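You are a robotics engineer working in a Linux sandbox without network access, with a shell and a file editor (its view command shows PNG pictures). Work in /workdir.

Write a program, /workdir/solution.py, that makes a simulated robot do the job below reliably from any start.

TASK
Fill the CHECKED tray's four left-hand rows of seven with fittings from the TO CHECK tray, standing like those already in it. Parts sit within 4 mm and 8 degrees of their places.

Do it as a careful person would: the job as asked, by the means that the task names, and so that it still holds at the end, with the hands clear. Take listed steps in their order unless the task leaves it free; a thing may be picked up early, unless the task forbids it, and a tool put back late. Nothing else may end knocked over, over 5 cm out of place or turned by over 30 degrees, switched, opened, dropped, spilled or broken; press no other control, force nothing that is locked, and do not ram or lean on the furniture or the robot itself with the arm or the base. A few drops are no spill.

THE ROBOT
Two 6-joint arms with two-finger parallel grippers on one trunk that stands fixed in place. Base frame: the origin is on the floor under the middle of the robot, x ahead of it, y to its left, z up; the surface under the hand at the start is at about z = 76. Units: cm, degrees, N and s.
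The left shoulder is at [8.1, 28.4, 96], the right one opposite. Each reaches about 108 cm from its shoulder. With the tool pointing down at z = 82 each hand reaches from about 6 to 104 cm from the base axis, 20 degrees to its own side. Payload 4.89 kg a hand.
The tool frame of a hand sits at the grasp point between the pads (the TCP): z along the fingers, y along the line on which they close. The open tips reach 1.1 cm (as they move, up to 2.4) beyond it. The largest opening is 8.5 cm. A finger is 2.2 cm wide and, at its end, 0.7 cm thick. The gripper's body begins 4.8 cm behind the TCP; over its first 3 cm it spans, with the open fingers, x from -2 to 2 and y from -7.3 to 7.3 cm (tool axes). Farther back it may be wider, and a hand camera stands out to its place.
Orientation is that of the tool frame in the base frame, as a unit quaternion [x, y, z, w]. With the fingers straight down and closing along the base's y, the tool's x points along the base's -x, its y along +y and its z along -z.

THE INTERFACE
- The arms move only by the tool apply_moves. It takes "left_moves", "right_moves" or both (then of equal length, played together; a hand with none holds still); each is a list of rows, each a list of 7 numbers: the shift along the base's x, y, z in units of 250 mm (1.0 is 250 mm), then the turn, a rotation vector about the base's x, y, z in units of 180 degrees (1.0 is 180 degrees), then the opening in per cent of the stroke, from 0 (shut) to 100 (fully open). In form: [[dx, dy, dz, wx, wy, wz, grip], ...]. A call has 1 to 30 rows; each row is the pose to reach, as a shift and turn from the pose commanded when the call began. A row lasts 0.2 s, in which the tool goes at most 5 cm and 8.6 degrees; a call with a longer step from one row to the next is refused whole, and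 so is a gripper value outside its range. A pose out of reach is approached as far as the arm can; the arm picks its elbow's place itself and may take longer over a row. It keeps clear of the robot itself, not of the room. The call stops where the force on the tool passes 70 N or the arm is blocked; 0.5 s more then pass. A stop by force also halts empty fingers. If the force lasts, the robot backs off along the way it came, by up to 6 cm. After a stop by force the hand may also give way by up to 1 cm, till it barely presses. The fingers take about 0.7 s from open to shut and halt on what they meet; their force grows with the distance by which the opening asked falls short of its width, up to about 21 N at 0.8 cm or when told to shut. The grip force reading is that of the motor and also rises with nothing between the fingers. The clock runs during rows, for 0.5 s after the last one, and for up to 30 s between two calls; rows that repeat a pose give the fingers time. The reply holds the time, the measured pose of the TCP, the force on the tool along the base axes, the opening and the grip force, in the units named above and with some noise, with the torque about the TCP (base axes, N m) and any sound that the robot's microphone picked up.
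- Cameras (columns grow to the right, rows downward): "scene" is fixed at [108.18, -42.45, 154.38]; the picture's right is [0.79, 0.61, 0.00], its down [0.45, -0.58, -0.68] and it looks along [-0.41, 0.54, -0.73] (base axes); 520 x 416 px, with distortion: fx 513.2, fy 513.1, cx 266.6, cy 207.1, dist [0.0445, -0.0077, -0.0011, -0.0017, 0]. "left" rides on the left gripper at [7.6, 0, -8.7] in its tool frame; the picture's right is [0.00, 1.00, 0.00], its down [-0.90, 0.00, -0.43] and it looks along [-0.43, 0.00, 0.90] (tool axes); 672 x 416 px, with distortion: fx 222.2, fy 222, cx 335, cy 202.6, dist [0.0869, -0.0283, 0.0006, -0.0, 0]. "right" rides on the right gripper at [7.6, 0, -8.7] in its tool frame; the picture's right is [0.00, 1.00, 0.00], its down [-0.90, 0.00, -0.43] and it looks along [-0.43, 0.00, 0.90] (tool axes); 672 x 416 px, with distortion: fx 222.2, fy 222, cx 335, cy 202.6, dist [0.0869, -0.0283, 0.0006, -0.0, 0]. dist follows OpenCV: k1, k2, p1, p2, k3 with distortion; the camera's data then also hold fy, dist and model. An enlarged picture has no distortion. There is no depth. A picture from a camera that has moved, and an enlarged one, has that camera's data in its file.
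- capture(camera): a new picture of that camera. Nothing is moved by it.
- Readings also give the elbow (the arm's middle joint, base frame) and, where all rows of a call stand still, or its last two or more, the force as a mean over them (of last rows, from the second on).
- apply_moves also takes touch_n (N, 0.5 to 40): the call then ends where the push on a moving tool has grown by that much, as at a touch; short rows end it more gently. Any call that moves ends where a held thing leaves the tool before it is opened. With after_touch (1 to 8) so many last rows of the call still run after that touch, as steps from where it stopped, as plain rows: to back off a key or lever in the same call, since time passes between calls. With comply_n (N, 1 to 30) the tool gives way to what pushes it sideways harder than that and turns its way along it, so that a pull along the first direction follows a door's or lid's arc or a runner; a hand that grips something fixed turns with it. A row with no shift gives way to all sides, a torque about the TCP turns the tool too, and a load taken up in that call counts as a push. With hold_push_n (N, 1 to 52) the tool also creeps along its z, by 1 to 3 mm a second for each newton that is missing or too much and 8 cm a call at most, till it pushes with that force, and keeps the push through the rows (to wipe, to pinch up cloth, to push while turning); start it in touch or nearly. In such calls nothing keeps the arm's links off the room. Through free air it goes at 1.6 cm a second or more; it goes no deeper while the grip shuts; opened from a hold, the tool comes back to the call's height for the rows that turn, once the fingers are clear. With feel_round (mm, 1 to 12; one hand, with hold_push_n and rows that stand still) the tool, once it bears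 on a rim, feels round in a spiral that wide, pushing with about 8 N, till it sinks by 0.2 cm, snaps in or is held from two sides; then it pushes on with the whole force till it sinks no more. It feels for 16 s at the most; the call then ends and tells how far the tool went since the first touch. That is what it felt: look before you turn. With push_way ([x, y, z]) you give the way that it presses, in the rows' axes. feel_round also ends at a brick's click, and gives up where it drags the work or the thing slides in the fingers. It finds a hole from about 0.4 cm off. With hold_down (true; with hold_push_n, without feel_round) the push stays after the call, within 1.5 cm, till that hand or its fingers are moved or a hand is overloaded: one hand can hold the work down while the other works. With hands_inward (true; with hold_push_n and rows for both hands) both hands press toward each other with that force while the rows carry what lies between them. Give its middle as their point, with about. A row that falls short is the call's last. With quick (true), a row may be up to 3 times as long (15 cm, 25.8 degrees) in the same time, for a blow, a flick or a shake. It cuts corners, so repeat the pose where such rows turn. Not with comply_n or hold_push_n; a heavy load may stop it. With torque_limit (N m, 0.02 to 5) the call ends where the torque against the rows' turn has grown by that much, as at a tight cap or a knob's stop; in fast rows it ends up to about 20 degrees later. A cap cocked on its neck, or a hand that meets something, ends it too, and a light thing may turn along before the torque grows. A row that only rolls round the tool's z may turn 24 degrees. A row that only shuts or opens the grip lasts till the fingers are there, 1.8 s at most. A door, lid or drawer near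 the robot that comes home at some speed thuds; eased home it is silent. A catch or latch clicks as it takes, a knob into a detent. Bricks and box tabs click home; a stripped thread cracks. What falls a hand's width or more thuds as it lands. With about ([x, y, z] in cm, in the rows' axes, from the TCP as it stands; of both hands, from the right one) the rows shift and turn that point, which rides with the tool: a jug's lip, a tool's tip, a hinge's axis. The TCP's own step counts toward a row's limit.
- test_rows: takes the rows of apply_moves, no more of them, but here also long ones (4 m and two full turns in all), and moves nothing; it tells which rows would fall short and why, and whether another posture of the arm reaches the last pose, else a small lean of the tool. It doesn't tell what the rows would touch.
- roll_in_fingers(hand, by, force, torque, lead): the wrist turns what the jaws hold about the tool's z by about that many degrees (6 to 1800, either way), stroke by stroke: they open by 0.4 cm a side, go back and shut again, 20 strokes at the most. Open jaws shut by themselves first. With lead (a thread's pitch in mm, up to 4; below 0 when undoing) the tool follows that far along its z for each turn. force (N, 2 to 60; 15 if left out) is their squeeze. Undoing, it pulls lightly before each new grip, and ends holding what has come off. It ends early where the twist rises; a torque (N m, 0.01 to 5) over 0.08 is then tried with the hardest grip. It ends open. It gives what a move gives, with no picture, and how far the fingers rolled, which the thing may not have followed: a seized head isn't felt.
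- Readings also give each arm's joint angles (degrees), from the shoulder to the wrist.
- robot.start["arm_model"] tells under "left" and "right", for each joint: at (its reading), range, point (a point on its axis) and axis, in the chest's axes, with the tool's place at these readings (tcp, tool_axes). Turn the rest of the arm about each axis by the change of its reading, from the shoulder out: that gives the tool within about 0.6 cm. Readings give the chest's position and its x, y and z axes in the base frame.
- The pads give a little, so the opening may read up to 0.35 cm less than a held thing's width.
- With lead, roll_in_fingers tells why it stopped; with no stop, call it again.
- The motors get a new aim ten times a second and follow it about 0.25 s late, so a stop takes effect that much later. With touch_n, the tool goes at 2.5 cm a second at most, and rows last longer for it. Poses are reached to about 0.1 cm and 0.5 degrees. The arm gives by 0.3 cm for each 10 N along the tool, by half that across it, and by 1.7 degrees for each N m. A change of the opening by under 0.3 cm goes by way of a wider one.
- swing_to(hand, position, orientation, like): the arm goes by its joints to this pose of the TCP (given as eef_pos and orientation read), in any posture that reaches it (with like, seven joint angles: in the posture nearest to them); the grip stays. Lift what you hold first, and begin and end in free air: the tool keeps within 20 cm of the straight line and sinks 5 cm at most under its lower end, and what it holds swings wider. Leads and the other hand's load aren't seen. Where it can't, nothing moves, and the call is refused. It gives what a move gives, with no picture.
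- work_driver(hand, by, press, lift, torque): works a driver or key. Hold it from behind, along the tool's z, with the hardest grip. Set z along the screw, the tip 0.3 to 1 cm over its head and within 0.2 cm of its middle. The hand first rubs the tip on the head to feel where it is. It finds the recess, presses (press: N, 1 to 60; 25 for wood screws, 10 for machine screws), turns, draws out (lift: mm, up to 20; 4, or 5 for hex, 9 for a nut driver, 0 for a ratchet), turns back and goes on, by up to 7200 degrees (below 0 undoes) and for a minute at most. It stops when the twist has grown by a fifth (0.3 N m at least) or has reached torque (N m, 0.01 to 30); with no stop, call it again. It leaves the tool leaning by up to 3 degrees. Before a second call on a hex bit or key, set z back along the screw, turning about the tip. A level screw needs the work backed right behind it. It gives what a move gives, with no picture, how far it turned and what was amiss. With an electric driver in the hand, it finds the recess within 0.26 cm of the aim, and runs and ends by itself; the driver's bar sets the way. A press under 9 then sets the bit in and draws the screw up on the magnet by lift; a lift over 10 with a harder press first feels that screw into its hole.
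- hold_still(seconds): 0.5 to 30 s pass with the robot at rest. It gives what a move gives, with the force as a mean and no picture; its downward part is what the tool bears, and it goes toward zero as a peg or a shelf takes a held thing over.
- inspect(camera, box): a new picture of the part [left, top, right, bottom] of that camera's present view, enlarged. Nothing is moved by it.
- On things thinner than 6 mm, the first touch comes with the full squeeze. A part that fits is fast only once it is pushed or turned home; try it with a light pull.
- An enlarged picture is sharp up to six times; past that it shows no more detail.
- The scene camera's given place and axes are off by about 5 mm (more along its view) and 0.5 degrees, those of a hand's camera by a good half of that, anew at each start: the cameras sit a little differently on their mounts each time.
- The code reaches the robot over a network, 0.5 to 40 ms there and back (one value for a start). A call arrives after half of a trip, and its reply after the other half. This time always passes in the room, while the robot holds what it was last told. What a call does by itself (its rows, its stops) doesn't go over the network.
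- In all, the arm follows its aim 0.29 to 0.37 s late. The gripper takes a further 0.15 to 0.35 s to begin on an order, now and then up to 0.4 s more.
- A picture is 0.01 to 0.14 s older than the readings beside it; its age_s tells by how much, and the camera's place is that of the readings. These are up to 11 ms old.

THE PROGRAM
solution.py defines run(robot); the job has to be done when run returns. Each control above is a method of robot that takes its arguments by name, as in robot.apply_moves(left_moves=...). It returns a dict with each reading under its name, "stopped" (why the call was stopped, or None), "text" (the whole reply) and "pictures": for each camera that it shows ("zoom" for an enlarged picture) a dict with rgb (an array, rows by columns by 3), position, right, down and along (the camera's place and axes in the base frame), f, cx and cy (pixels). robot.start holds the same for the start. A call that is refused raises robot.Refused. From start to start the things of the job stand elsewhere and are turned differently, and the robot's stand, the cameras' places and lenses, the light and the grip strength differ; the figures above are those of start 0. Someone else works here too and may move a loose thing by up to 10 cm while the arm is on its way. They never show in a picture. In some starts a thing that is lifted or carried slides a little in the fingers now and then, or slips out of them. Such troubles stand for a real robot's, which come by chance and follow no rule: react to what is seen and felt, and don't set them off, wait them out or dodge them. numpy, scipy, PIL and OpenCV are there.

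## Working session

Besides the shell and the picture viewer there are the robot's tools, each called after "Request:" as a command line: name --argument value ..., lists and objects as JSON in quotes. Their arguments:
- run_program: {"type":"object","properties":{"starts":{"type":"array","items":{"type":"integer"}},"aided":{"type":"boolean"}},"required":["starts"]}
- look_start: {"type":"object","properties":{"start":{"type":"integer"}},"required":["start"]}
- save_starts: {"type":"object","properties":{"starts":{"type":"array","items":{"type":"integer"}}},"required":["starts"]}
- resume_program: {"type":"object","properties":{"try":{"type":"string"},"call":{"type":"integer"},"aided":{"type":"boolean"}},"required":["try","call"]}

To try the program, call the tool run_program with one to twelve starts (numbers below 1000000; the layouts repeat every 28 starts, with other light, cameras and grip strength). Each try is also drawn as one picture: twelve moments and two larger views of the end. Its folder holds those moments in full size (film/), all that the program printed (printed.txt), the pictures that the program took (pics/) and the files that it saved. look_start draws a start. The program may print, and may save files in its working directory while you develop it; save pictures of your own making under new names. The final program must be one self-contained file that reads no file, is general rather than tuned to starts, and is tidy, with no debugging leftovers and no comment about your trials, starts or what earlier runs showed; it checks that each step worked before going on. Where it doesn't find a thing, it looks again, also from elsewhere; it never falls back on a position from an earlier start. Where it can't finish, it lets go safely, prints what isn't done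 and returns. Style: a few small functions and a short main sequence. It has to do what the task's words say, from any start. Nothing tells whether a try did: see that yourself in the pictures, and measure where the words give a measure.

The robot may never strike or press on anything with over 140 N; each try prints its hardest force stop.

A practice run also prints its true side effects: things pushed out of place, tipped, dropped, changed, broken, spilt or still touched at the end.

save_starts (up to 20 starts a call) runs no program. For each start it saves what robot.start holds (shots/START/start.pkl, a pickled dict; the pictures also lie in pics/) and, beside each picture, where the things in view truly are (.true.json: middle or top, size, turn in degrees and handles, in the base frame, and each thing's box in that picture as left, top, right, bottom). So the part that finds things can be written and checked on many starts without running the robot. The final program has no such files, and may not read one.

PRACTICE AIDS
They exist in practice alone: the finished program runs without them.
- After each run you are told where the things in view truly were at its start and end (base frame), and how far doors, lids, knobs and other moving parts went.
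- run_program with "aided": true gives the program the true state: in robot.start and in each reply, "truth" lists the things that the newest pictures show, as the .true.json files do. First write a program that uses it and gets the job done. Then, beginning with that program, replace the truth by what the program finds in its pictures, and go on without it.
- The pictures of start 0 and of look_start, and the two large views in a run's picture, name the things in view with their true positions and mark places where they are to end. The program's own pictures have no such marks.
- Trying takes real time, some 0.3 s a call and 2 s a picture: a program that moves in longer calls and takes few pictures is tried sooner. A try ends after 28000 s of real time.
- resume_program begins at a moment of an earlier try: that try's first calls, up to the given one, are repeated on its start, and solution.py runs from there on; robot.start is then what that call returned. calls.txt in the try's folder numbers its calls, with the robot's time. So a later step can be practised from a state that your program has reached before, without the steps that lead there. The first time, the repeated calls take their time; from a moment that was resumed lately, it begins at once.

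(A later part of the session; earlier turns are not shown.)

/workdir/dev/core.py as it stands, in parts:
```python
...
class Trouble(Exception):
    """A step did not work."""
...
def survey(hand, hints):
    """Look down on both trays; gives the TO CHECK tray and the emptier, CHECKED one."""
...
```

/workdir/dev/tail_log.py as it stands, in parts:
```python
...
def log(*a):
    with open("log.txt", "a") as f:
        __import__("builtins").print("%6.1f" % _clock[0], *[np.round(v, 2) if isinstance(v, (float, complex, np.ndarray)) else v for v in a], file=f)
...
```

Request:
run_program --starts '[2,7,20,16]'

```text
start 2: the program ran to its end; ended at 367 s after 215 calls; force stops 0; side effects: source fitting is still touched; picture: runs/018_start2/film.png
truly, at the start (base frame, cm): brass fitting middle [83.0, -2.8, 80.7], turned 86.0 degrees; brass fitting middle [83.1, -6.5, 80.7], turned 35.0 degrees; brass fitting middle [83.1, -10.1, 80.7], turned 79.0 degrees; brass fitting middle [79.3, -10.2, 80.7], turned -77.0 degrees; brass fitting middle [61.0, -2.8, 80.7], turned -26.0 degrees; brass fitting middle [64.6, -2.7, 80.7], turned -150.0 degrees; brass fitting middle [68.3, -2.8, 80.7], turned 160.0 degrees; brass fitting middle [72.0, -2.7, 80.7], turned -28.0 degrees; brass fitting middle [75.7, -2.8, 80.7], turned -31.0 degrees; brass fitting middle [79.4, -2.8, 80.7], turned 144.0 degrees; brass fitting middle [60.9, -6.4, 80.7], turned -139.0 degrees; brass fitting middle [64.7, -6.4, 80.7], turned 159.0 degrees; brass fitting middle [68.3, -6.4, 80.7], turned -142.0 degrees; brass fitting middle [71.9, -6.4, 80.7], turned -85.0 degrees; brass fitting middle [75.6, -6.5, 80.7], turned 143.0 degrees; brass fitting middle [79.3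, -6.5, 80.7], turned 144.0 degrees
truly, at the end (base frame, cm): brass fitting middle [83.0, -2.8, 80.7], turned 86.0 degrees; brass fitting middle [83.1, -6.5, 80.7], turned 35.0 degrees; brass fitting middle [83.1, -10.1, 80.7], turned 79.0 degrees; brass fitting middle [79.3, -10.2, 80.7], turned -77.0 degrees; brass fitting middle [61.0, -2.8, 80.7], turned -26.0 degrees; brass fitting middle [64.6, -2.7, 80.7], turned -150.0 degrees; brass fitting middle [68.3, -2.8, 80.7], turned 160.0 degrees; brass fitting middle [72.0, -2.7, 80.7], turned -28.0 degrees; brass fitting middle [75.7, -2.8, 80.7], turned -31.0 degrees; brass fitting middle [79.4, -2.8, 80.7], turned 144.0 degrees; brass fitting middle [60.9, -6.4, 80.7], turned -139.0 degrees; brass fitting middle [64.7, -6.4, 80.7], turned 159.0 degrees; brass fitting middle [68.3, -6.4, 80.7], turned -142.0 degrees; brass fitting middle [72.0, -6.5, 80.7], turned -85.0 degrees; brass fitting middle [75.6, -6.5, 80.7], turned 143.0 degrees; brass fitting middle [79.3, -6.5, 80.7], turned 144.0 degrees

start 7: the program ran to its end; ended at 1267 s after 660 calls; force stops 0; side effects: none; picture: runs/018_start7/film.png
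truly, at the start (base frame, cm): brass fitting middle [93.0, -2.8, 80.7], turned 86.0 degrees; brass fitting middle [93.1, -6.5, 80.7], turned 35.0 degrees; brass fitting middle [93.1, -10.1, 80.7], turned 79.0 degrees; brass fitting middle [89.3, -10.2, 80.7], turned -77.0 degrees; brass fitting middle [71.0, -2.8, 80.7], turned -26.0 degrees; brass fitting middle [74.6, -2.7, 80.7], turned -150.0 degrees; brass fitting middle [78.3, -2.8, 80.7], turned 160.0 degrees; brass fitting middle [82.0, -2.7, 80.7], turned -28.0 degrees; brass fitting middle [85.7, -2.8, 80.7], turned -31.0 degrees; brass fitting middle [89.4, -2.8, 80.7], turned 144.0 degrees; brass fitting middle [70.9, -6.4, 80.7], turned -139.0 degrees; brass fitting middle [74.7, -6.4, 80.7], turned 159.0 degrees; brass fitting middle [78.3, -6.4, 80.7], turned -142.0 degrees; brass fitting middle [81.9, -6.5, 80.7], turned -85.0 degrees; brass fitting middle [85.6, -6.5, 80.7], turned 143.0 degrees; brass fitting middle [89.3, -6.5, 80.7], turned 144.0 degrees
truly, at the end (base frame, cm): brass fitting middle [93.0, -2.8, 80.7], turned 86.0 degrees; brass fitting middle [93.0, -6.5, 80.7], turned 35.0 degrees; brass fitting middle [93.0, -10.1, 80.7], turned 79.0 degrees; brass fitting middle [89.3, -10.2, 80.7], turned -77.0 degrees; brass fitting middle [71.0, -2.9, 80.7], turned -24.0 degrees; brass fitting middle [74.6, -2.7, 80.7], turned -150.0 degrees; brass fitting middle [78.4, -2.9, 80.7], turned 162.0 degrees; brass fitting middle [82.1, -2.8, 80.7], turned -28.0 degrees; brass fitting middle [85.7, -2.8, 80.7], turned -31.0 degrees; brass fitting middle [89.4, -2.8, 80.7], turned 144.0 degrees; brass fitting middle [70.9, -6.4, 80.7], turned -139.0 degrees; brass fitting middle [74.7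, -6.4, 80.7], turned 159.0 degrees; brass fitting middle [78.3, -6.4, 80.7], turned -142.0 degrees; brass fitting middle [81.9, -6.5, 80.7], turned -85.0 degrees; brass fitting middle [85.6, -6.5, 80.7], turned 143.0 degrees; brass fitting middle [89.3, -6.5, 80.7], turned 144.0 degrees

start 20: the program ran to its end; ended at 1536 s after 763 calls; force stops 0; side effects: none; picture: runs/018_start20/film.png
truly, at the start (base frame, cm): brass fitting middle [83.0, 12.2, 80.7], turned 86.0 degrees; brass fitting middle [83.1, 8.5, 80.7], turned 35.0 degrees; brass fitting middle [83.1, 4.9, 80.7], turned 79.0 degrees; brass fitting middle [79.3, 4.8, 80.7], turned -77.0 degrees; brass fitting middle [61.0, 12.2, 80.7], turned -26.0 degrees; brass fitting middle [64.6, 12.3, 80.7], turned -150.0 degrees; brass fitting middle [68.3, 12.2, 80.7], turned 160.0 degrees; brass fitting middle [72.0, 12.3, 80.7], turned -28.0 degrees; brass fitting middle [75.7, 12.2, 80.7], turned -31.0 degrees; brass fitting middle [79.4, 12.2, 80.7], turned 144.0 degrees; brass fitting middle [60.9, 8.6, 80.7], turned -139.0 degrees; brass fitting middle [64.7, 8.6, 80.7], turned 159.0 degrees; brass fitting middle [68.3, 8.6, 80.7], turned -142.0 degrees; brass fitting middle [72.0, 8.6, 80.7], turned -85.0 degrees; brass fitting middle [75.6, 8.5, 80.7], turned 143.0 degrees; brass fitting middle [79.3, 8.5, 80.7], turned 144.0 degrees
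truly, at the end (base frame, cm): brass fitting middle [83.0, 12.2, 80.7], turned 86.0 degrees; brass fitting middle [83.1, 8.5, 80.7], turned 35.0 degrees; brass fitting middle [83.1, 4.8, 80.7], turned 80.0 degrees; brass fitting middle [79.3, 4.8, 80.7], turned -77.0 degrees; brass fitting middle [61.0, 12.3, 80.7], turned -25.0 degrees; brass fitting middle [64.7, 12.2, 80.7], turned -149.0 degrees; brass fitting middle [68.3, 12.2, 80.7], turned 160.0 degrees; brass fitting middle [72.0, 12.2, 80.7], turned -28.0 degrees; brass fitting middle [75.7, 12.2, 80.7], turned -31.0 degrees; brass fitting middle [79.4, 12.2, 80.7], turned 144.0 degrees; brass fitting middle [61.1, 8.4, 80.7], turned -140.0 degrees; brass fitting middle [64.7, 8.5, 80.7], turned 159.0 degrees; brass fitting middle [68.3, 8.5, 80.7], turned -142.0 degrees; brass fitting middle [72.0, 8.5, 80.7], turned -85.0 degrees; brass fitting middle [75.7, 8.4, 80.7], turned 143.0 degrees; brass fitting middle [79.3, 8.5, 80.7], turned 144.0 degrees

start 16: the program ran to its end; ended at 1257 s after 631 calls; force stops 0; side effects: none; picture: runs/018_start16/film.png
truly, at the start (base frame, cm): brass fitting middle [88.0, -2.8, 80.7], turned 86.0 degrees; brass fitting middle [88.1, -6.5, 80.7], turned 35.0 degrees; brass fitting middle [88.1, -10.1, 80.7], turned 79.0 degrees; brass fitting middle [84.3, -10.2, 80.7], turned -77.0 degrees; brass fitting middle [66.0, -2.8, 80.7], turned -26.0 degrees; brass fitting middle [69.6, -2.7, 80.7], turned -150.0 degrees; brass fitting middle [73.3, -2.8, 80.7], turned 160.0 degrees; brass fitting middle [77.0, -2.7, 80.7], turned -28.0 degrees; brass fitting middle [80.7, -2.8, 80.7], turned -31.0 degrees; brass fitting middle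 [84.4, -2.8, 80.7], turned 144.0 degrees; brass fitting middle [65.9, -6.4, 80.7], turned -139.0 degrees; brass fitting middle [69.7, -6.4, 80.7], turned 159.0 degrees; brass fitting middle [73.3, -6.4, 80.7], turned -142.0 degrees; brass fitting middle [77.0, -6.4, 80.7], turned -85.0 degrees; brass fitting middle [80.6, -6.5, 80.7], turned 143.0 degrees; brass fitting middle [84.3, -6.5, 80.7], turned 144.0 degrees
truly, at the end (base frame, cm): brass fitting middle [88.0, -2.8, 80.7], turned 86.0 degrees; brass fitting middle [88.1, -6.5, 80.7], turned 35.0 degrees; brass fitting middle [88.1, -10.1, 80.7], turned 79.0 degrees; brass fitting middle [84.3, -10.2, 80.7], turned -77.0 degrees; brass fitting middle [66.0, -2.8, 80.7], turned -26.0 degrees; brass fitting middle [69.6, -2.7, 80.7], turned -150.0 degrees; brass fitting middle [73.3, -2.8, 80.7], turned 160.0 degrees; brass fitting middle [77.0, -2.7, 80.7], turned -28.0 degrees; brass fitting middle [80.7, -2.8, 80.7], turned -31.0 degrees; brass fitting middle [84.4, -2.8, 80.7], turned 144.0 degrees; brass fitting middle [65.9, -6.4, 80.7], turned -139.0 degrees; brass fitting middle [69.7, -6.4, 80.7], turned 159.0 degrees; brass fitting middle [73.3, -6.4, 80.7], turned -142.0 degrees; brass fitting middle [77.0, -6.4, 80.7], turned -85.0 degrees; brass fitting middle [80.6, -6.5, 80.7], turned 143.0 degrees; brass fitting middle [84.3, -6.5, 80.7], turned 144.0 degrees
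```

```bash
cd /workdir; cat > dev/lg.sh <<'E'
grep -v -E "confirm|  in |  foot|place \(|  grip|swung|GRASP down|FETCH|calib|forced|in read|TROUBLE|survey.*holes [1-9]" runs/$1/log.txt | sed -e "s/np.complex128//g; s/Trouble(//; s/  */ /g; s/; the commanded pose is now the measured one//; s/STRAY \([0-9]*\) ([^)]*)/S\1/; s/GRASP //; s/PRINT Trouble://; s/^ *\([0-9]*\)\.[0-9]/\1/" | awk '/^[0-9]+ (short|shut)/{printf " %s %s", $2, $NF; next}/^[0-9]+ lean/{$1="";printf "%s",$0;next}{printf "\n%s",$0}' | cut -c1-${2:-170}
E
for s in 2 7; do echo == $s; bash dev/lg.sh 018_start$s | head -40; done
```

```text
== 2

54 DROP at row 0 of 7
56  a fitting slipped out of the fingers
68 S1 [72.37 9.77 80.94] [-0.56 0.71 0.43] lean 21 ax [ 0.69 0.04 -0.72] mid [1.2 0. 1. ] op 3.51 room 0.07 short 1.25 shut 2.43
105 STOP stopped in row 5 (left hand): the held thing left the tool; the commanded pose is now the [72.78 9.68 84.9 ] 0.0
105  a fitting slipped out of the fingers
121 S2 [72.45 9.91 80.95] [-0.74 0.55 0.38] lean 48 ax [-0.33 -0. -0.94] mid [0.2 0. 4. ] op 2.19 room -0.15 short 0.66 shut 1.66
179 S3 [ 48.04 -12.44 78.17] [0. 0.01 1. ]
195 RECOVERED
210  a tray is not as it was
255 DROP at row 1 of 7
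257  a fitting slipped out of the fingers
270 S4 [82.56 3.33 77.34] [ 0.56 -0.83 -0.01]
284 S5 [82.52 3.37 77.45] [ 0.59 -0.81 -0.01] lean 4 ax [ 0.87 -0.5 -0. ] mid [-0.1 0. 1.5] op 4.47 room 0.44 short 0.09 shut 3.41
321 SHORT ['left hand out of reach, approached as far as the arm can: row 8 (row 8: joint 6 at its end (1 is at the shoulder); short by 1.8 cm and 8.0 degrees)']
321  the arm did not get where it was sent
326 SHORT ['left hand out of reach, approached as far as the arm can: row 2 (row 2: joint 6 at its end (1 is at the shoulder); short by 0.4 cm and 3.0 degrees)']
326  the arm did not get where it was sent
329 SHORT ['left hand out of reach, approached as far as the arm can: row 3 (row 3: joint 6 at its end (1 is at the shoulder); short by 1.3 cm and 9.0 degrees)']
329  the arm did not get where it was sent
332 SHORT ['left hand out of reach, approached as far as the arm can: row 3 (row 3: joint 6 at its end (1 is at the shoulder); short by 1.2 cm and 9.0 degrees)']
332  the arm did not get where it was sent
335 SHORT ['left hand out of reach, approached as far as the arm can: row 3 (row 3: joint 6 at its end (1 is at the shoulder); short by 1.1 cm and 9.0 degrees)']
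335  the arm did not get where it was sent
342  a move was refused: the rows must be a list of 1 to 30 entries
352  a move was refused: the rows must be a list of 1 to 30 entries
352  a move was refused: it found no way there; nothing moved
355  a move was refused: the rows must be a list of 1 to 30 entries
355  a move was refused: it found no way there; nothing moved
357  a move was refused: the rows must be a list of 1 to 30 entries
357  a move was refused: it found no way there; nothing moved
358  a move was refused: the rows must be a list of 1 to 30 entries
358  a move was refused: it found no way there; nothing moved
360  a move was refused: the rows must be a list of 1 to 30 entries
360  a move was refused: it found no way there; nothing moved
362  a move was refused: the rows must be a list of 1 to 30 entries
362  a move was refused: it found no way there; nothing moved
363  a move was refused: the rows must be a list of 1 to 30 entries
363  a move was refused: it found no way there; nothing moved
365  a move was refused: the rows must be a list of 1 to 30 entries
== 7

87 DROP at row 2 of 8
89  a fitting slipped out of the fingers
101 S1 [80. -1.93 82.15] [-0.86 -0.29 0.41]
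114 S2 [80.03 -2.17 82.3 ] [-0.55 -0.64 0.53] lean 31 ax [ 0.53 0. -0.85] mid [-0.5 -0. 4.2] op 2.74 room 0.53 short 0.18 shut 1.61
175 S3 [ 58.18 -15.69 77.96] [-0.03 -0.02 1. ]
192 RECOVERED
236 DROP at row 1 of 8
238  a fitting slipped out of the fingers
250 S4 [73.51 2.16 77.32] [ 0.93 -0.36 -0. ]
264 S5 [73.49 2.17 77.26] [ 0.94 -0.34 -0.06] lean 6 ax [-0.32 0.95 0.06] mid [-0.2 -0.4 1.3] op 6.51 room 0.48 short 0.16 shut 5.15
327 S6 [ 56.62 -13.9 77.16] [ 0.31 -0.95 -0.02] lean 47 ax [ 0.68 -0. -0.73] mid [ 0.5 -0. 1.6] op 4.86 room 0.96 short 0.14 shut 3.02
391 S7 [ 58.81 -14.81 77.92] [-0.01 -0.02 1. ]
409 RECOVERED
463 DROP at row 4 of 10
466  a fitting slipped out of the fingers
478 S8 [74.52 3.13 77.25] [ 0.99 -0.12 0.05]
490 S9 [74.47 3.15 77.24] [ 0.99 -0.12 -0.05] lean 2 ax [-0.12 0.99 0.01] mid [-0. -0.4 1. ] op 6.79 room 0.45 short 0.06 shut 5.04
551 S10 [ 57.8 -13.51 77.17] [ 0.4 -0.92 0.03] lean 2 ax [1. 0. 0.] mid [-2.2 -0. 1.5] op 3.58 room 0.84 short 0.11 shut 1.59
613 S11 [ 57.84 -11.6 77.2 ] [-0.05 -1. 0.01] lean 47 ax [ 0.66 -0. -0.75] mid [0.4 0. 1.6] op 4.8 room 1.04 short 0.11 shut 2.99
675 S12 [ 57.98 -15.12 78.02] [-0.02 0. 1. ]
692 RECOVERED
742 DROP at row 6 of 10
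745  a fitting slipped out of the fingers
776 S15 [ 71.76 -12.63 81.42] [0. 0.02 1. ]
790 S16 [ 71.79 -12.54 81.38] [-0.01 -0.01 1. ] lean 12 ax [-0.21 -0. -0.98] mid [-0. -0. 1.] op 4.85 room 0.89 short 0.11 shut 2.6
850 S17 [ 57.73 -13.53 78.04] [-0.03 -0.02 1. ]
867 RECOVERED
915 DROP at row 3 of 10
917  a fitting slipped out of the fingers
939 S19 [67.99 -3.52 81.01] [-0.03 -1. 0.02]
952 S20 [67.97 -3.46 80.87] [-0.04 -1. 0.05] lean 3 ax [-0.04 1. 0.01] mid [-0.3 -0.4 1.1] op 6.43 room -0.03 short 2.58
989  the fingers missed a fitting
1007 S21 [67.97 -3.48 80.77] [-0. -1. -0.03] lean 1 ax [-0. 1. 0.01] mid [ 0.2 -0.4 1. ] op 6.53 room -0.05 short 2.69
1044  the fingers missed a fitting
1062 S22 [67.97 -3.45 80.76] [-0.03 -1. 0.03] lean 3 ax [-0.03 1. 0.02] mid [-0.4 -0.4 1. ] op 6.44 room -0.04 short 2.2
1099  the fingers missed a fitting
1117 S23 [67.98 -4.34 80.75] [-0.01 -0.99 0.14] lean 9 ax [-0.01 1. 0.01] mid [-0.5 -0.4 1.5] op 6.35 room 0.06 short 2.23
1149  the fingers missed a fitting
1167 S24 [67.99 -4.39 80.75] [-0.01 -0.99 0.15] lean 8 ax [-0.02 1. 0. ] mid [-0.4 -0.4 1.2] op 6.23 room 0.06 short 2.52
```

```bash
cd /workdir; bash dev/lg.sh 018_start7 | tail -n +41;  for s in 20 16; do echo == $s; bash dev/lg.sh 018_start$s | grep -v "slipped out"| head -52; done; grep -B3 -A6 " 210\.[0-9] TROUBLE" runs/018_start2/log.txt | cut -c1-150
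```

```text
1203  the fingers missed a fitting
1221 S25 [68.02 -4.44 80.85] [-0.02 -1. 0.09] lean 5 ax [-0.03 1. -0. ] mid [-0.4 -0.4 1.2] op 6.19 room 0.06 short 2.31
1257  the fingers missed a fitting
1267 GAVE UP
== 20

57 DROP at row 2 of 7
71 S1 [71.23 18.99 77. ] [ 0.01 -1. -0.02]
91 S2 [71.13 19.07 77.28] [ 0. -1. -0.01] lean 2 ax [ 1. 0. -0.04] mid [-0.8 0. 1.6] op 4.59 room 0.7 short 0.08 shut 2.99
164 S3 [47.42 1.3 77.14] [-0.22 0.97 -0.02] lean 48 ax [ 0.68 0. -0.73] mid [0.5 0. 1.6] op 4.86 room 0.86 short 0.12 shut 3.01
225 S4 [47.98 2.58 78. ] [-0.02 0.01 1. ]
243  the fingers missed a fitting
255 S5 [40.65 9.53 78.19] [ 0.02 -0.04 1. ]
268 S6 [40.61 9.57 78. ] [ 0.02 -0.04 1. ]
287 RECOVERED
337 DROP at row 1 of 6
351 S7 [59.79 17.38 77. ] [ 0.99 -0.15 0.06]
367 S8 [59.81 17.42 77.25] [ 0.98 -0.19 0.01] lean 1 ax [-0.22 0.97 0.02] mid [ 0.1 -0.4 0.9] op 7.21 room 0.04 short 1.22 shut 5.09
435 S9 [47.83 1. 77.21] [ 0. 1. -0.05] lean 56 ax [-0.6 -0. -0.8] mid [-0.4 -0. 1.6] op 4.86 room 1.11 short 0.04 shut 3.0
475 STOP stopped in row 15 (left hand): the held thing left the tool; the commanded pose is now the [47.72 1.26 81.49] 0.0
489 S10 [51.78 3.25 77.19] [0.18 0.98 0. ]
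505 S11 [51.77 3.29 77.23] [ 0.17 0.98 -0.03] lean 1 ax [0. 1. 0.] mid [ 0. -0.4 1.1] op 7.08 room 1.56 short 0.03 shut 4.98
565 S12 [47.93 0.85 77. ] [ 0.02 1. -0.07] lean 0 ax [-1. 0. 0.07] mid [-0.5 -0. 1.5] op 4.85 room 1.38 short 0.1 shut 2.99
619 S13 [47.71 1.86 77.17] [ 0.08 1. -0.05] lean 0 ax [1. 0. 0.05] mid [-0.1 -0. 1.4] op 4.86 room 1.39 short 0.1 shut 2.95
680 S14 [48.01 1.31 77.07] [ 0.07 1. -0.03] lean 55 ax [-0.58 0. -0.81] mid [-0.5 0. 1.7] op 4.75 room 1.04 short 0.11 shut 2.99
738 S15 [48.85 1.92 77.99] [-0.04 0.02 1. ]
756 RECOVERED
807 DROP at row 0 of 8
822 S16 [67.37 17.98 77.26] [-0.14 -0.99 0.05]
838 S17 [67.37 18.02 77.29] [-0.14 -0.99 0.06] lean 2 ax [-0.98 -0.14 -0.11] mid [0. 0. 1.4] op 4.2 room 0.46 short 0.04 shut 3.15
906 S18 [47.1 -0.84 77. ] [0.8 0.6 0.04] lean 0 ax [-1. 0. -0.04] mid [ 2.3 -0. 1.6] op 3.57 room 1.19 short 0.1 shut 1.56
964 S19 [47.82 -1.29 76.94] [-0.03 1. -0.01] lean 56 ax [-0.56 0.01 -0.83] mid [-0.5 -0. 1.9] op 4.82 room 1.05 short 0.1 shut 3.02
1023 S20 [48.08 2.45 77.98] [-0.01 0.02 1. ]
1042 RECOVERED
1091 DROP at row 3 of 8
1105 S21 [61.74 15.04 84.75] [-0.29 -0.12 0.95]
1119 S22 [62.65 13.42 82.45] [-0.16 0.87 0.46] lean 25 ax [ 0.6 0.01 -0.8 ] mid [-0.7 -0. 4. ] op 3.14 room 0.52 short 0.09 shut 1.61
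1178 S23 [48.68 2.49 78.02] [-0.02 0.04 1. ]
1198 RECOVERED
1248 DROP at row 3 of 7
1272 S25 [59.64 10.18 82.21] [-0. -0.01 -1. ]
1287 S26 [59.71 10.14 82.09] [ 0. -0.01 -1. ] lean 56 ax [0.83 0.01 0.56] mid [2.1 0. 2.9] op 3.2 room 0.55 short 0.07 shut 1.63
1351 S27 [47.97 4.47 77.07] [-0.02 1. 0.03]
1367 S28 [47.95 4.48 77.13] [-0. 1. -0.04] lean 48 ax [ 0.7 0. -0.72] mid [ 0.5 -0. 1.6] op 4.82 room 0.89 short 0.13 shut 3.0
1434 S29 [48.96 1.39 78.04] [-0.01 0.01 1. ]
1454 RECOVERED
1530 survey left [((58.15+22.82j), 8.4, 39, 17), ((60.95+12.27j), -0.0, 28, 56)] holes 0
1535 PRINT The four left-hand rows of the CHECKED tray are full.
== 16

89 DROP at row 0 of 8
103 STRAY in a pocket
103 RECOVERED
172 DROP at row 1 of 8
186 S2 [58.33 4.05 77.55] [-0.99 0.09 0.13]
203 S3 [58.33 4.07 77.27] [-0.99 0.11 0. ] lean 5 ax [-0.19 0.98 0.01] mid [-0.2 -0.4 1.1] op 6.99 room 0.66 short 0.09 shut 5.08
278 S4 [ 53.45 -13.49 77.36] [-0.08 -1. -0.02] lean 55 ax [-0.59 -0. -0.81] mid [-0.3 0. 1.5] op 4.85 room 1.16 short 0.2 shut 3.01
334 S5 [ 53.28 -14.77 78.09] [0. 0. 1.]
352 RECOVERED
408 DROP at row 0 of 10
423 S6 [78.46 6.03 77.61] [ 0.89 0.46 -0.03]
437 S7 [78.63 6.07 77.33] [0.87 0.48 0.01] lean 0 ax [ 0.27 0.96 -0.01] mid [ 0.5 -0.4 1.5] op 6.78 room 0.36 short 0.13 shut 5.23
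499 S8 [ 51.92 -13.44 77.16] [ 0.67 -0.74 -0.04] lean 0 ax [-1. 0. 0.04] mid [0.2 0. 1.4] op 4.86 room 1.39 short 0.1 shut 2.98
553 S9 [ 52.66 -13.82 77.31] [-0. -1. 0.05] lean 55 ax [-0.52 -0. -0.85] mid [-0.4 -0. 1.5] op 4.87 room 1.15 short 0.09 shut 2.97
613 S10 [ 53.7 -13.8 78.16] [-0.05 -0.02 1. ]
630 STOP stopped in row 6 (right hand): the held thing left the tool; the commanded pose is now the [ 52.73 -14.62 90.57] 0.0
641 S11 [ 50.46 -17.05 77.21] [-0.74 -0.67 0.05]
655 S12 [ 50.49 -17.04 77.13] [-0.74 -0.67 -0.11] lean 0 ax [ 0.99 -0. 0.11] mid [ 0.2 -0. 1.4] op 4.85 room 1.38 short 0.15 shut 2.97
712 S13 [ 52.78 -14.35 77.22] [-0.04 -1. 0.03] lean 0 ax [-1. -0. -0.01] mid [2.2 0. 1.4] op 3.57 room 1.22 short 0.18 shut 1.56
766 S14 [ 52.53 -11.49 77.24] [ 0.01 -1. 0.03] lean 54 ax [-0.56 -0. -0.83] mid [-0.3 0. 1.7] op 4.86 room 1.2 short 0.11 shut 2.97
823 S15 [ 52.97 -14.9 78.08] [-0.01 0.02 1. ]
841 RECOVERED
892 DROP at row 0 of 9
906 S16 [53.38 10.06 80.67] [-0.97 -0.23 0.04] lean 10 ax [ 0.13 0.99 -0.07] mid [-0.1 -0.4 0.9] op 6.24 room 0.24 short 0.12 shut 5.05
945 STOP stopped in row 5 (right hand): the held thing left the tool; the commanded pose is now the [52.64 9.88 86.67] 1.91
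961 S17 [51.77 10.27 80.66] [-1. -0.03 0.04] lean 56 ax [-0.52 -0. -0.85] mid [1.9 0. 4. ] op 3.19 room 0.61 short 0.14 shut 1.61
1003 STOP stopped in row 4 (right hand): the held thing left the tool; the commanded pose is now the [47.45 10.06 85.71] 0.0
1021 S18 [52.25 10.34 80.75] [-0.97 -0.24 0.1 ]
1038 S19 [52.23 10.32 80.66] [-0.98 -0.21 0.02] lean 0 ax [ 0.09 1. -0. ] mid [-0.9 -0.4 1.7] op 6.96 room 0.43 short 0.13 shut 5.08
1077 STOP stopped in row 4 (right hand): the held thing left the tool; the commanded pose is now the [52.12 9.35 86.85] 0.47
1093 S20 [51.81 9.94 80.79] [-0.99 -0.09 0.12] lean 51 ax [-0.53 -0. -0.85] mid [2. 0. 4.] op 3.31 room 0.69 short 0.35 shut 1.61
1130 STOP stopped in row 4 (right hand): the held thing left the tool; the commanded pose is now the [47.5 9.7 85.95] 0.0
1148 S21 [53.06 10.04 80.77] [-1. 0.06 0.06]
1163 S22 [53.01 10. 80.86] [-1. 0.08 0.02] lean 8 ax [-0. 1. -0.] mid [-0.1 -0.4 0.9] op 6.7 room 0.65 short 0.15 shut 4.97
1202 STOP stopped in row 5 (right hand): the held thing left the tool; the commanded pose is now the [52.51 9.7 86.83] 1.43
1218 S23 [52.17 10. 80.74] [-0.99 0.16 0. ] lean 0 ax [-0. -1. -0.] mid [0.2 0.4 1. ] op 7.05 room 0.88 short 0.05 shut 5.01
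1253 STOP stopped in row 5 (right hand): the held thing left the tool; the commanded pose is now the [51.83 10.01 86.86] 0.02
1257 GAVE UP
 197.6   confirm 9
 197.6   foot (0.07+0.02j) -0.0 1.57
 205.4   in (0.04+0.03j) -0.01 True
 210.4 TROUBLE in confirm Trouble('a tray is not as it was')
 210.4 PRINT Trouble: a tray is not as it was
 213.5   swung left [ 62.02  12.02 102.24] [9.9, 8.9, 0.0, 113.6, 154.0, 74.4, 156.1]
 225.1 survey left [(np.complex128(58.58+8.73j), 0.9, 46, 3), (np.complex128(60.89-2.66j), -0.0, 18, 33)] holes 10
 227.1   confirm 12
 233.5   grip (62.22+8.76j) 1.56 24.6
 234.9 place (2, 0)
```

```bash
cd /workdir; ls; ls dev; wc -l dev/core.py; sed -n 1,330p dev/core.py
```

```text
dev
pics
runs
shots
solution.py
start0
view
aim.py
core.py
drops.py
ed.py
layouts.json
lg.sh
lib.py
load.py
mont.py
seeing.txt
smoke.py
sum.py
t1.py
t2.py
t3.py
t4.py
t5.py
t6.py
t7.py
t8.py
t9.py
tail_drop.py
tail_feel.py
tail_log.py
v011.py
v015.py
v016.py
vis.py
876 dev/core.py
"""Fill the CHECKED tray's four left-hand rows with fittings from the TO CHECK tray.

Places on the bench are complex numbers x + iy (base frame, cm).
"""
import itertools

import cv2
import numpy as np
from scipy.ndimage import map_coordinates
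from scipy.optimize import differential_evolution, least_squares
from scipy.sparse.csgraph import connected_components
from scipy.spatial import KDTree
from scipy.spatial.transform import Rotation
from scipy.special import softmax

PITCH, PER_ROW, ROWS = 3.68, 7, 12
WANTED = set(itertools.product(range(4), range(PER_ROW)))
BENCH_Z, PLATE_Z, RAIL_Z, TOP_Z = 76.0, 79.4, 82.7, 83.2    # the last: of a fitting in a tray
LENGTH, SPIGOT, NIPPLE = 5.0, 1.2, 1.6          # a fitting; its lower end; its top's width
SHAPE = [(-2.1, -0.9, 0.84), (-0.9, 0.9, 1.42), (0.9, 2.9, 0.78)]   # from, to, radius
GRIPS = [((-8, 8), (-0.2, 0.2)), ((-8, 8), (2.0, 2.6)), ((-8, 8), (-1.9, -1.5)),    # skew, place:
         ((75, 105), (0.3, 0.5)), ((-90, 90), (-1, 2))]     # hexagon, either end, lengthwise, any
HEX_Z = TOP_Z - 2.9         # middle of the hexagon, from which SHAPE counts
LEAN = 35.0                 # the tool leans outward, for reach and a view straight down
HOLD = (0.22, 0.0, 1.56)    # a held fitting's top, in the tool frame
CARRY = 6.3                 # lift that clears the other fittings and the rails
CLEAR = TOP_Z + 7.5         # height of the TCP that clears them with any grip
HIGH = TOP_Z + 16           # free air
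WRIST, ASIDE, LINK = 24.2, 13.3, 10.0   # the wrist: behind the TCP; off the arm's plane; its link
EASY_REACH = 96.0           # from the arm's base axis
NARROW, WIDE = 30, 100      # openings, per cent
SEARCH = [x + 1j * y for x in (72, 88) for y in (20, 0, -20)]       # where to look for the trays
CLOSE_UP = [168, 80, 504, 288]
RES = 0.1                   # cm per pixel of a plan view
UP = np.array([0.0, 0.0, 1.0])


class Trouble(Exception):
    """A step did not work."""


def attempt(step, *arguments):
    """Do a step; true if it worked, else say what went wrong."""
    try:
        step(*arguments)
    except Trouble as trouble:
        print("Trouble:", trouble)
        return False
    return True


# ---------------------------------------------------------------- seeing

def xyz(spot, z):
    spot = np.asarray(spot)
    return np.stack(np.broadcast_arrays(spot.real, spot.imag, z), -1)


def flat(point):
    return point[..., 0] + 1j * point[..., 1]


def unit(vectors):
    return vectors / np.linalg.norm(vectors, axis=-1, keepdims=True)


def project(pic, points):
    """Pixel coordinates of points in the base frame."""
    d = (points - pic["position"]) @ pic["axes"]
    x, y = np.moveaxis(d[..., :2] / np.maximum(d[..., 2:], 1e-3), -1, 0)
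    k1, k2, p1, p2, k3 = pic.get("dist", np.zeros(5))
    r2 = np.minimum(x * x + y * y, 3.0)
    s = 1 + r2 * (k1 + r2 * (k2 + r2 * k3))
    u = x * s + 2 * p1 * x * y + p2 * (r2 + 2 * x * x)
    v = y * s + 2 * p2 * x * y + p1 * (r2 + 2 * y * y)
    return pic["f"] * u + pic["cx"], pic.get("fy", pic["f"]) * v + pic["cy"]


def mounted(pic, mount=np.zeros(6)):
    """The picture with its camera's pose corrected by the mount's shift and turn."""
    axes = np.array([pic["right"], pic["down"], pic["along"]]).T
    return dict(pic, position=pic["position"] + axes @ mount[:3],
                axes=axes @ Rotation.from_rotvec(mount[3:]).as_matrix())


def plan_view(pic, z, centre, half, res=RES):
    """The picture as seen straight down on the level z, where it is valid, and its places."""
    n = np.arange(-half, half + res / 2, res)
    spots = centre + n[:, None] + 1j * n
    u, v = np.float32(project(pic, xyz(spots, z)))
    height, width = pic["rgb"].shape[:2]
    valid = (u > 1) & (u < width - 2) & (v > 1) & (v < height - 2)
    return np.float32(cv2.remap(pic["rgb"], u, v, cv2.INTER_CUBIC)), valid, spots


def steep_view(pic, z, margin):
    """Plan view of what the camera sees within 40 degrees of straight down."""
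    foot, half = flat(pic["position"]), 0.85 * (pic["position"][2] - z)
    view, valid, spots = plan_view(pic, z, foot, half + margin)
    size = 2 * int(margin / RES) + 1
    valid = cv2.erode(np.uint8(valid), np.ones((size, size), np.uint8)) > 0
    return view, valid & (abs(spots - foot) < half), spots


def ring_kernel(inner, outer, res=RES):
    n = np.arange(-int(outer / res) - 1, int(outer / res) + 2) * res
    offsets = n[:, None] + 1j * n
    r = abs(offsets)
    ring = np.clip((outer - r) / res + 0.5, 0, 1) * np.clip((r - inner) / res + 0.5, 0, 1)
    return ring / ring.sum(), offsets


def peaks(score, spots, least):
    """Places of the score's local maxima, finer than a pixel."""
    res = abs(spots[1, 0] - spots[0, 0])
    size = 21
    top = (score == cv2.dilate(score, np.ones((size, size), np.uint8))) & (score > least)
    i, j = np.array(np.nonzero(top[1:-1, 1:-1])) + 1

    def shift(before, after):
        return 0.5 * (before - after) / np.minimum(before + after - 2 * score[i, j], -1e-6)

    return spots[i, j] + res * (shift(score[i - 1, j], score[i + 1, j])
                                + 1j * shift(score[i, j - 1], score[i, j + 1]))


def colours_round(pic, spots, z, radius):
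    """Sixteen colours on a circle round each spot."""
    circle = spots[:, None] + radius * np.exp(2j * np.pi * np.arange(16) / 16)
    u, v = project(pic, xyz(circle, z))
    return np.stack([map_coordinates(np.float32(pic["rgb"][..., c]), [v, u], order=1)
                     for c in range(3)], -1)


def warmth(rgb):
    return (rgb[..., 0] - rgb[..., 2]) / (rgb[..., 0] + 10)


def roundness(view, inner, outer, res=RES):
    """How well the edges between two radii run round each pixel (1 at best)."""
    grey = cv2.GaussianBlur(view.mean(-1), (0, 0), 0.7)
    slope = cv2.Sobel(grey, -1, 1, 0) * 1j + cv2.Sobel(grey, -1, 0, 1)
    field = slope ** 2 / (abs(slope) ** 2 + 20 ** 2)
    ring, offsets = ring_kernel(inner, outer, res)
    kernel = ring * np.exp(2j * np.angle(offsets))
    return (cv2.filter2D(np.float32(field.real), -1, kernel.real)
            + cv2.filter2D(np.float32(field.imag), -1, kernel.imag))


def find_circle(pic, guess, rings, within, res):
    """Centre and score of the level circle, with edges in these rings, near the guess."""
    view, _, spots = plan_view(pic, guess[2], flat(guess), within + rings[-1][1] + 0.2, res)
    score = np.mean([roundness(view, *ring, res) for ring in rings], 0)
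    best = score[abs(spots - flat(guess)) < within].max()
    return nearest(peaks(score, spots, best - 1e-6), flat(guess), np.inf), best


def find_bores(pic, z):
    """Upright fittings: a dark bore within a closed, bright ring of brass."""
    view, valid, spots = steep_view(pic, z, 0.7)
    grey = view[..., :2].mean(-1)
    face, _ = ring_kernel(-1, 0.64)
    shape = ring_kernel(0.41, 0.64)[0] - face
    variance = cv2.filter2D(grey ** 2, -1, face) - cv2.filter2D(grey, -1, face) ** 2
    score = 1.2 * cv2.filter2D(grey, -1, shape) / np.sqrt(np.maximum(variance, 0) + 4)
    found = peaks(score * valid, spots, 0.62)
    rim, bore = colours_round(pic, found, z, 0.54), colours_round(pic, found, z, 0.25)
    light = rim[..., :2].mean(-1)
    closed = (light.min(1) - bore[..., :2].mean((1, 2))) / (np.median(light, 1) + 5)
    return found[(closed > 0.15) & (warmth(rim.mean(1) + bore.mean(1)) > 0.06)]


def find_pockets(pic, z):
    """Empty pockets: a round rim with no brass in it."""
    view, valid, spots = steep_view(pic, z, 1.2)
    found = peaks(roundness(view, 0.85, 1.15) * valid, spots, 0.4)
    found = found[warmth(colours_round(pic, found, z, 0.5).mean(1)) < 0.12]
    rims = [find_circle(pic, xyz(spot, z), [(1.06, 1.19)], 0.4, 0.05) for spot in found]
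    return np.array([spot for spot, score in rims if spot is not None and score > 0.35], complex)


def merged(spots):
    """One mean place for each group of spots that nearly coincide."""
    spots = np.asarray(spots, complex)
    count, group = connected_components(abs(spots[:, None] - spots) < 1.0)
    return np.array([spots[group == g].mean() for g in range(count)], complex)


def nearest(spots, spot, within):
    if len(spots) and abs(spots - spot).min() < within:
        return spots[abs(spots - spot).argmin()]
    return None


class Tray:
    """A grid of pockets. A node is (row, counted from the left; place, from the robot)."""

    def __init__(self, marks, is_bore):
        steps = (marks[:, None] - marks).ravel()
        steps = steps[abs(abs(steps) - PITCH) < 0.35]
        self.step = PITCH * np.exp(0.25j * np.angle((steps ** 4).sum()))
        self.origin = marks[np.sum(abs(abs(marks[:, None] - marks) - PITCH) < 0.2, 1).argmax()]
        for _ in range(3):
            index, error = self.index(marks)
            good = abs(error) < 0.6
            k, spots = index[good], marks[good]
            self.step = PITCH * np.exp(1j * np.angle(np.vdot(k - k.mean(), spots)))
            self.origin = np.mean(spots - k * self.step)
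        first = max(np.unique(k.real), key=lambda i: np.sum((k.real >= i) & (k.real < i + PER_ROW)))
        rows, counts = np.unique(k.imag, return_counts=True)
        rows = rows[counts >= min(3, counts.max())]
        self.origin += self.step * (first + 1j * rows.max())
        self.rows, self.last_row = range(ROWS), int(np.ptp(rows))
        self.whole = np.ptp(k.real) >= PER_ROW - 1
        self.full = self.nodes(marks[is_bore])
        self.empty = self.nodes(marks[~is_bore]) - self.full

    def index(self, spots):
        index = np.round((spots - self.origin) / self.step)
        return index, spots - self.origin - index * self.step

    def nodes(self, spots, within=0.5):
        index, error = self.index(spots)
        return {(int(-k.imag), int(k.real)) for k in index[abs(error) < within]
                if 0 <= k.real < PER_ROW and -k.imag in self.rows}

    def spot(self, node):
        return self.origin + self.step * (node[1] - 1j * node[0])

    def centre(self):
        return np.mean([self.spot(node) for node in self.full or WANTED])

    def outside(self, spots):
        """How far outside the rail the spots lie."""
        local = (spots - self.spot((np.mean(self.rows), 3))) * PITCH / self.step
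        return np.maximum(abs(local.real) - 3 * PITCH - 4.0, abs(local.imag) - 5.5 * PITCH - 3.25)

    def follow(self, marks):
        """Shift the grid onto the marks of a new picture."""
        _, error = self.index(marks[self.outside(marks) < 0])
        error = error[abs(error) < 0.9]
        if len(error) >= 3:
            self.origin += np.median(error.real) + 1j * np.median(error.imag)

    def confirm(self, bores, pockets):
        """A new picture must agree with what is known of the tray."""
        full, empty = self.nodes(bores), self.nodes(pockets)
        if len(full & self.full | empty & self.empty) < 3 or full & self.empty or empty & self.full:
            raise Trouble("a tray is not as it was")
        self.follow(np.r_[bores, pockets])


def find_trays(bores, pockets):
    """The trays that these marks make up, the one with the most fittings first."""
    marks = np.r_[bores, pockets]
    is_bore = np.arange(len(marks)) < len(bores)
    count, group = connected_components(abs(abs(marks[:, None] - marks) - PITCH) < 0.35)
    trays = [Tray(marks[group == g], is_bore[group == g]) for g in range(count)
             if np.sum(is_bore[group == g]) >= 4]
    return sorted(trays, key=lambda tray: -len(tray.full))


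# ---------------------------------------------------------------- moving

class Hand:
    """One arm with its gripper and camera. Every move starts from the measured pose."""

    def __init__(self, robot, side):
        self.robot, self.side = robot, side
        self.sign = 1 if side == "left" else -1
        self.base = complex(*robot.start["arm_model"][side]["point"][0][:2])
        self.shoulder = xyz(self.base, robot.start["chest position"][2])
        self.grip, self.holding, self.tried = WIDE, False, np.zeros(0, complex)
        self.axis, self.taken_at = None, None       # of the held fitting; the first in the tool frame
        self.lost = None                            # the ends of the way on which a fitting fell
        self.calibrated, self.mount = False, np.zeros(6)
        self.top, self.hold = TOP_Z, np.array(HOLD)
        self.read(robot.start)
        camera = mounted(robot.start["pictures"][side])
        self.camera_at = self.turn.inv().apply(camera["position"] - self.at)

    def read(self, reply):
        """Take in a reply; true unless its call was stopped or fell short."""
        self.at = np.array(reply[self.side + "_eef_pos"])
        self.turn = Rotation.from_quat(reply[self.side + "_orientation"])
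        self.width = reply[self.side + "_gripper_width"]
        if self.holding and (self.width < 0.8 or "left the tool" in str(reply["stopped"])):
            self.holding, self.lost = False, (self.taken_at, flat(self.at))
            raise Trouble("a fitting slipped out of the fingers")
        return not reply.get("stopped") and "out of reach" not in reply.get("text", "")

    def call(self, control, **arguments):
        try:
            return self.read(control(**arguments))
        except self.robot.Refused as refusal:
            raise Trouble(f"a move was refused: {refusal}") from None

    def way(self, spot):
        """The way the tool leans: outward, and off the line that the wrist cannot roll to."""
        return np.exp(1j * (np.angle(spot - self.base) - np.radians(10) * self.sign))

    def turned(self, spot, lean=LEAN, roll=180):
        """The tool leaning toward a spot; a roll of 180 puts the camera on top."""
        angles = [np.angle(self.way(spot), deg=True), 180 - lean, -self.sign * roll]
        return Rotation.from_euler("ZYZ", angles, degrees=True)

    def over(self, spot, lift):
        """The pose that holds a fitting upright over the spot, lift higher than in a tray."""
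        turn = self.turned(spot)
        return xyz(spot, self.top + lift) - turn.apply(self.hold), turn

    def posture(self, at, turn):
        """For poses: the length from shoulder to forearm's end, and the last joint's angle."""
        wrist = at - WRIST * turn.apply(UP) - self.shoulder
        normal = xyz(1j * np.exp(1j * (np.angle(flat(wrist)) + self.sign * ASIDE / abs(flat(wrist)))), 0)
        forearm = wrist + self.sign * ASIDE * normal - LINK * unit(np.cross(turn.apply(UP), normal))
        roll = -self.sign * np.angle(1j * np.conj(flat(turn.inv().apply(normal))), deg=True)
        return np.linalg.norm(forearm, axis=-1), roll

    def reaches(self, at, turn):
        """Whether the arm gets there without folding up, stretching or rolling to its stop."""
        stretch, roll = self.posture(at, turn)
        return (stretch > 30) & (stretch < 81) & (abs(roll) < 165)

    def choose(self, tray, nodes, cost):
        """The cheapest node among those that were tried least often."""
        node = min(nodes, key=lambda n: (np.sum(abs(self.tried - tray.spot(n)) < 1), cost(n)))
        self.tried = np.r_[self.tried, tray.spot(node)]
        return node
```

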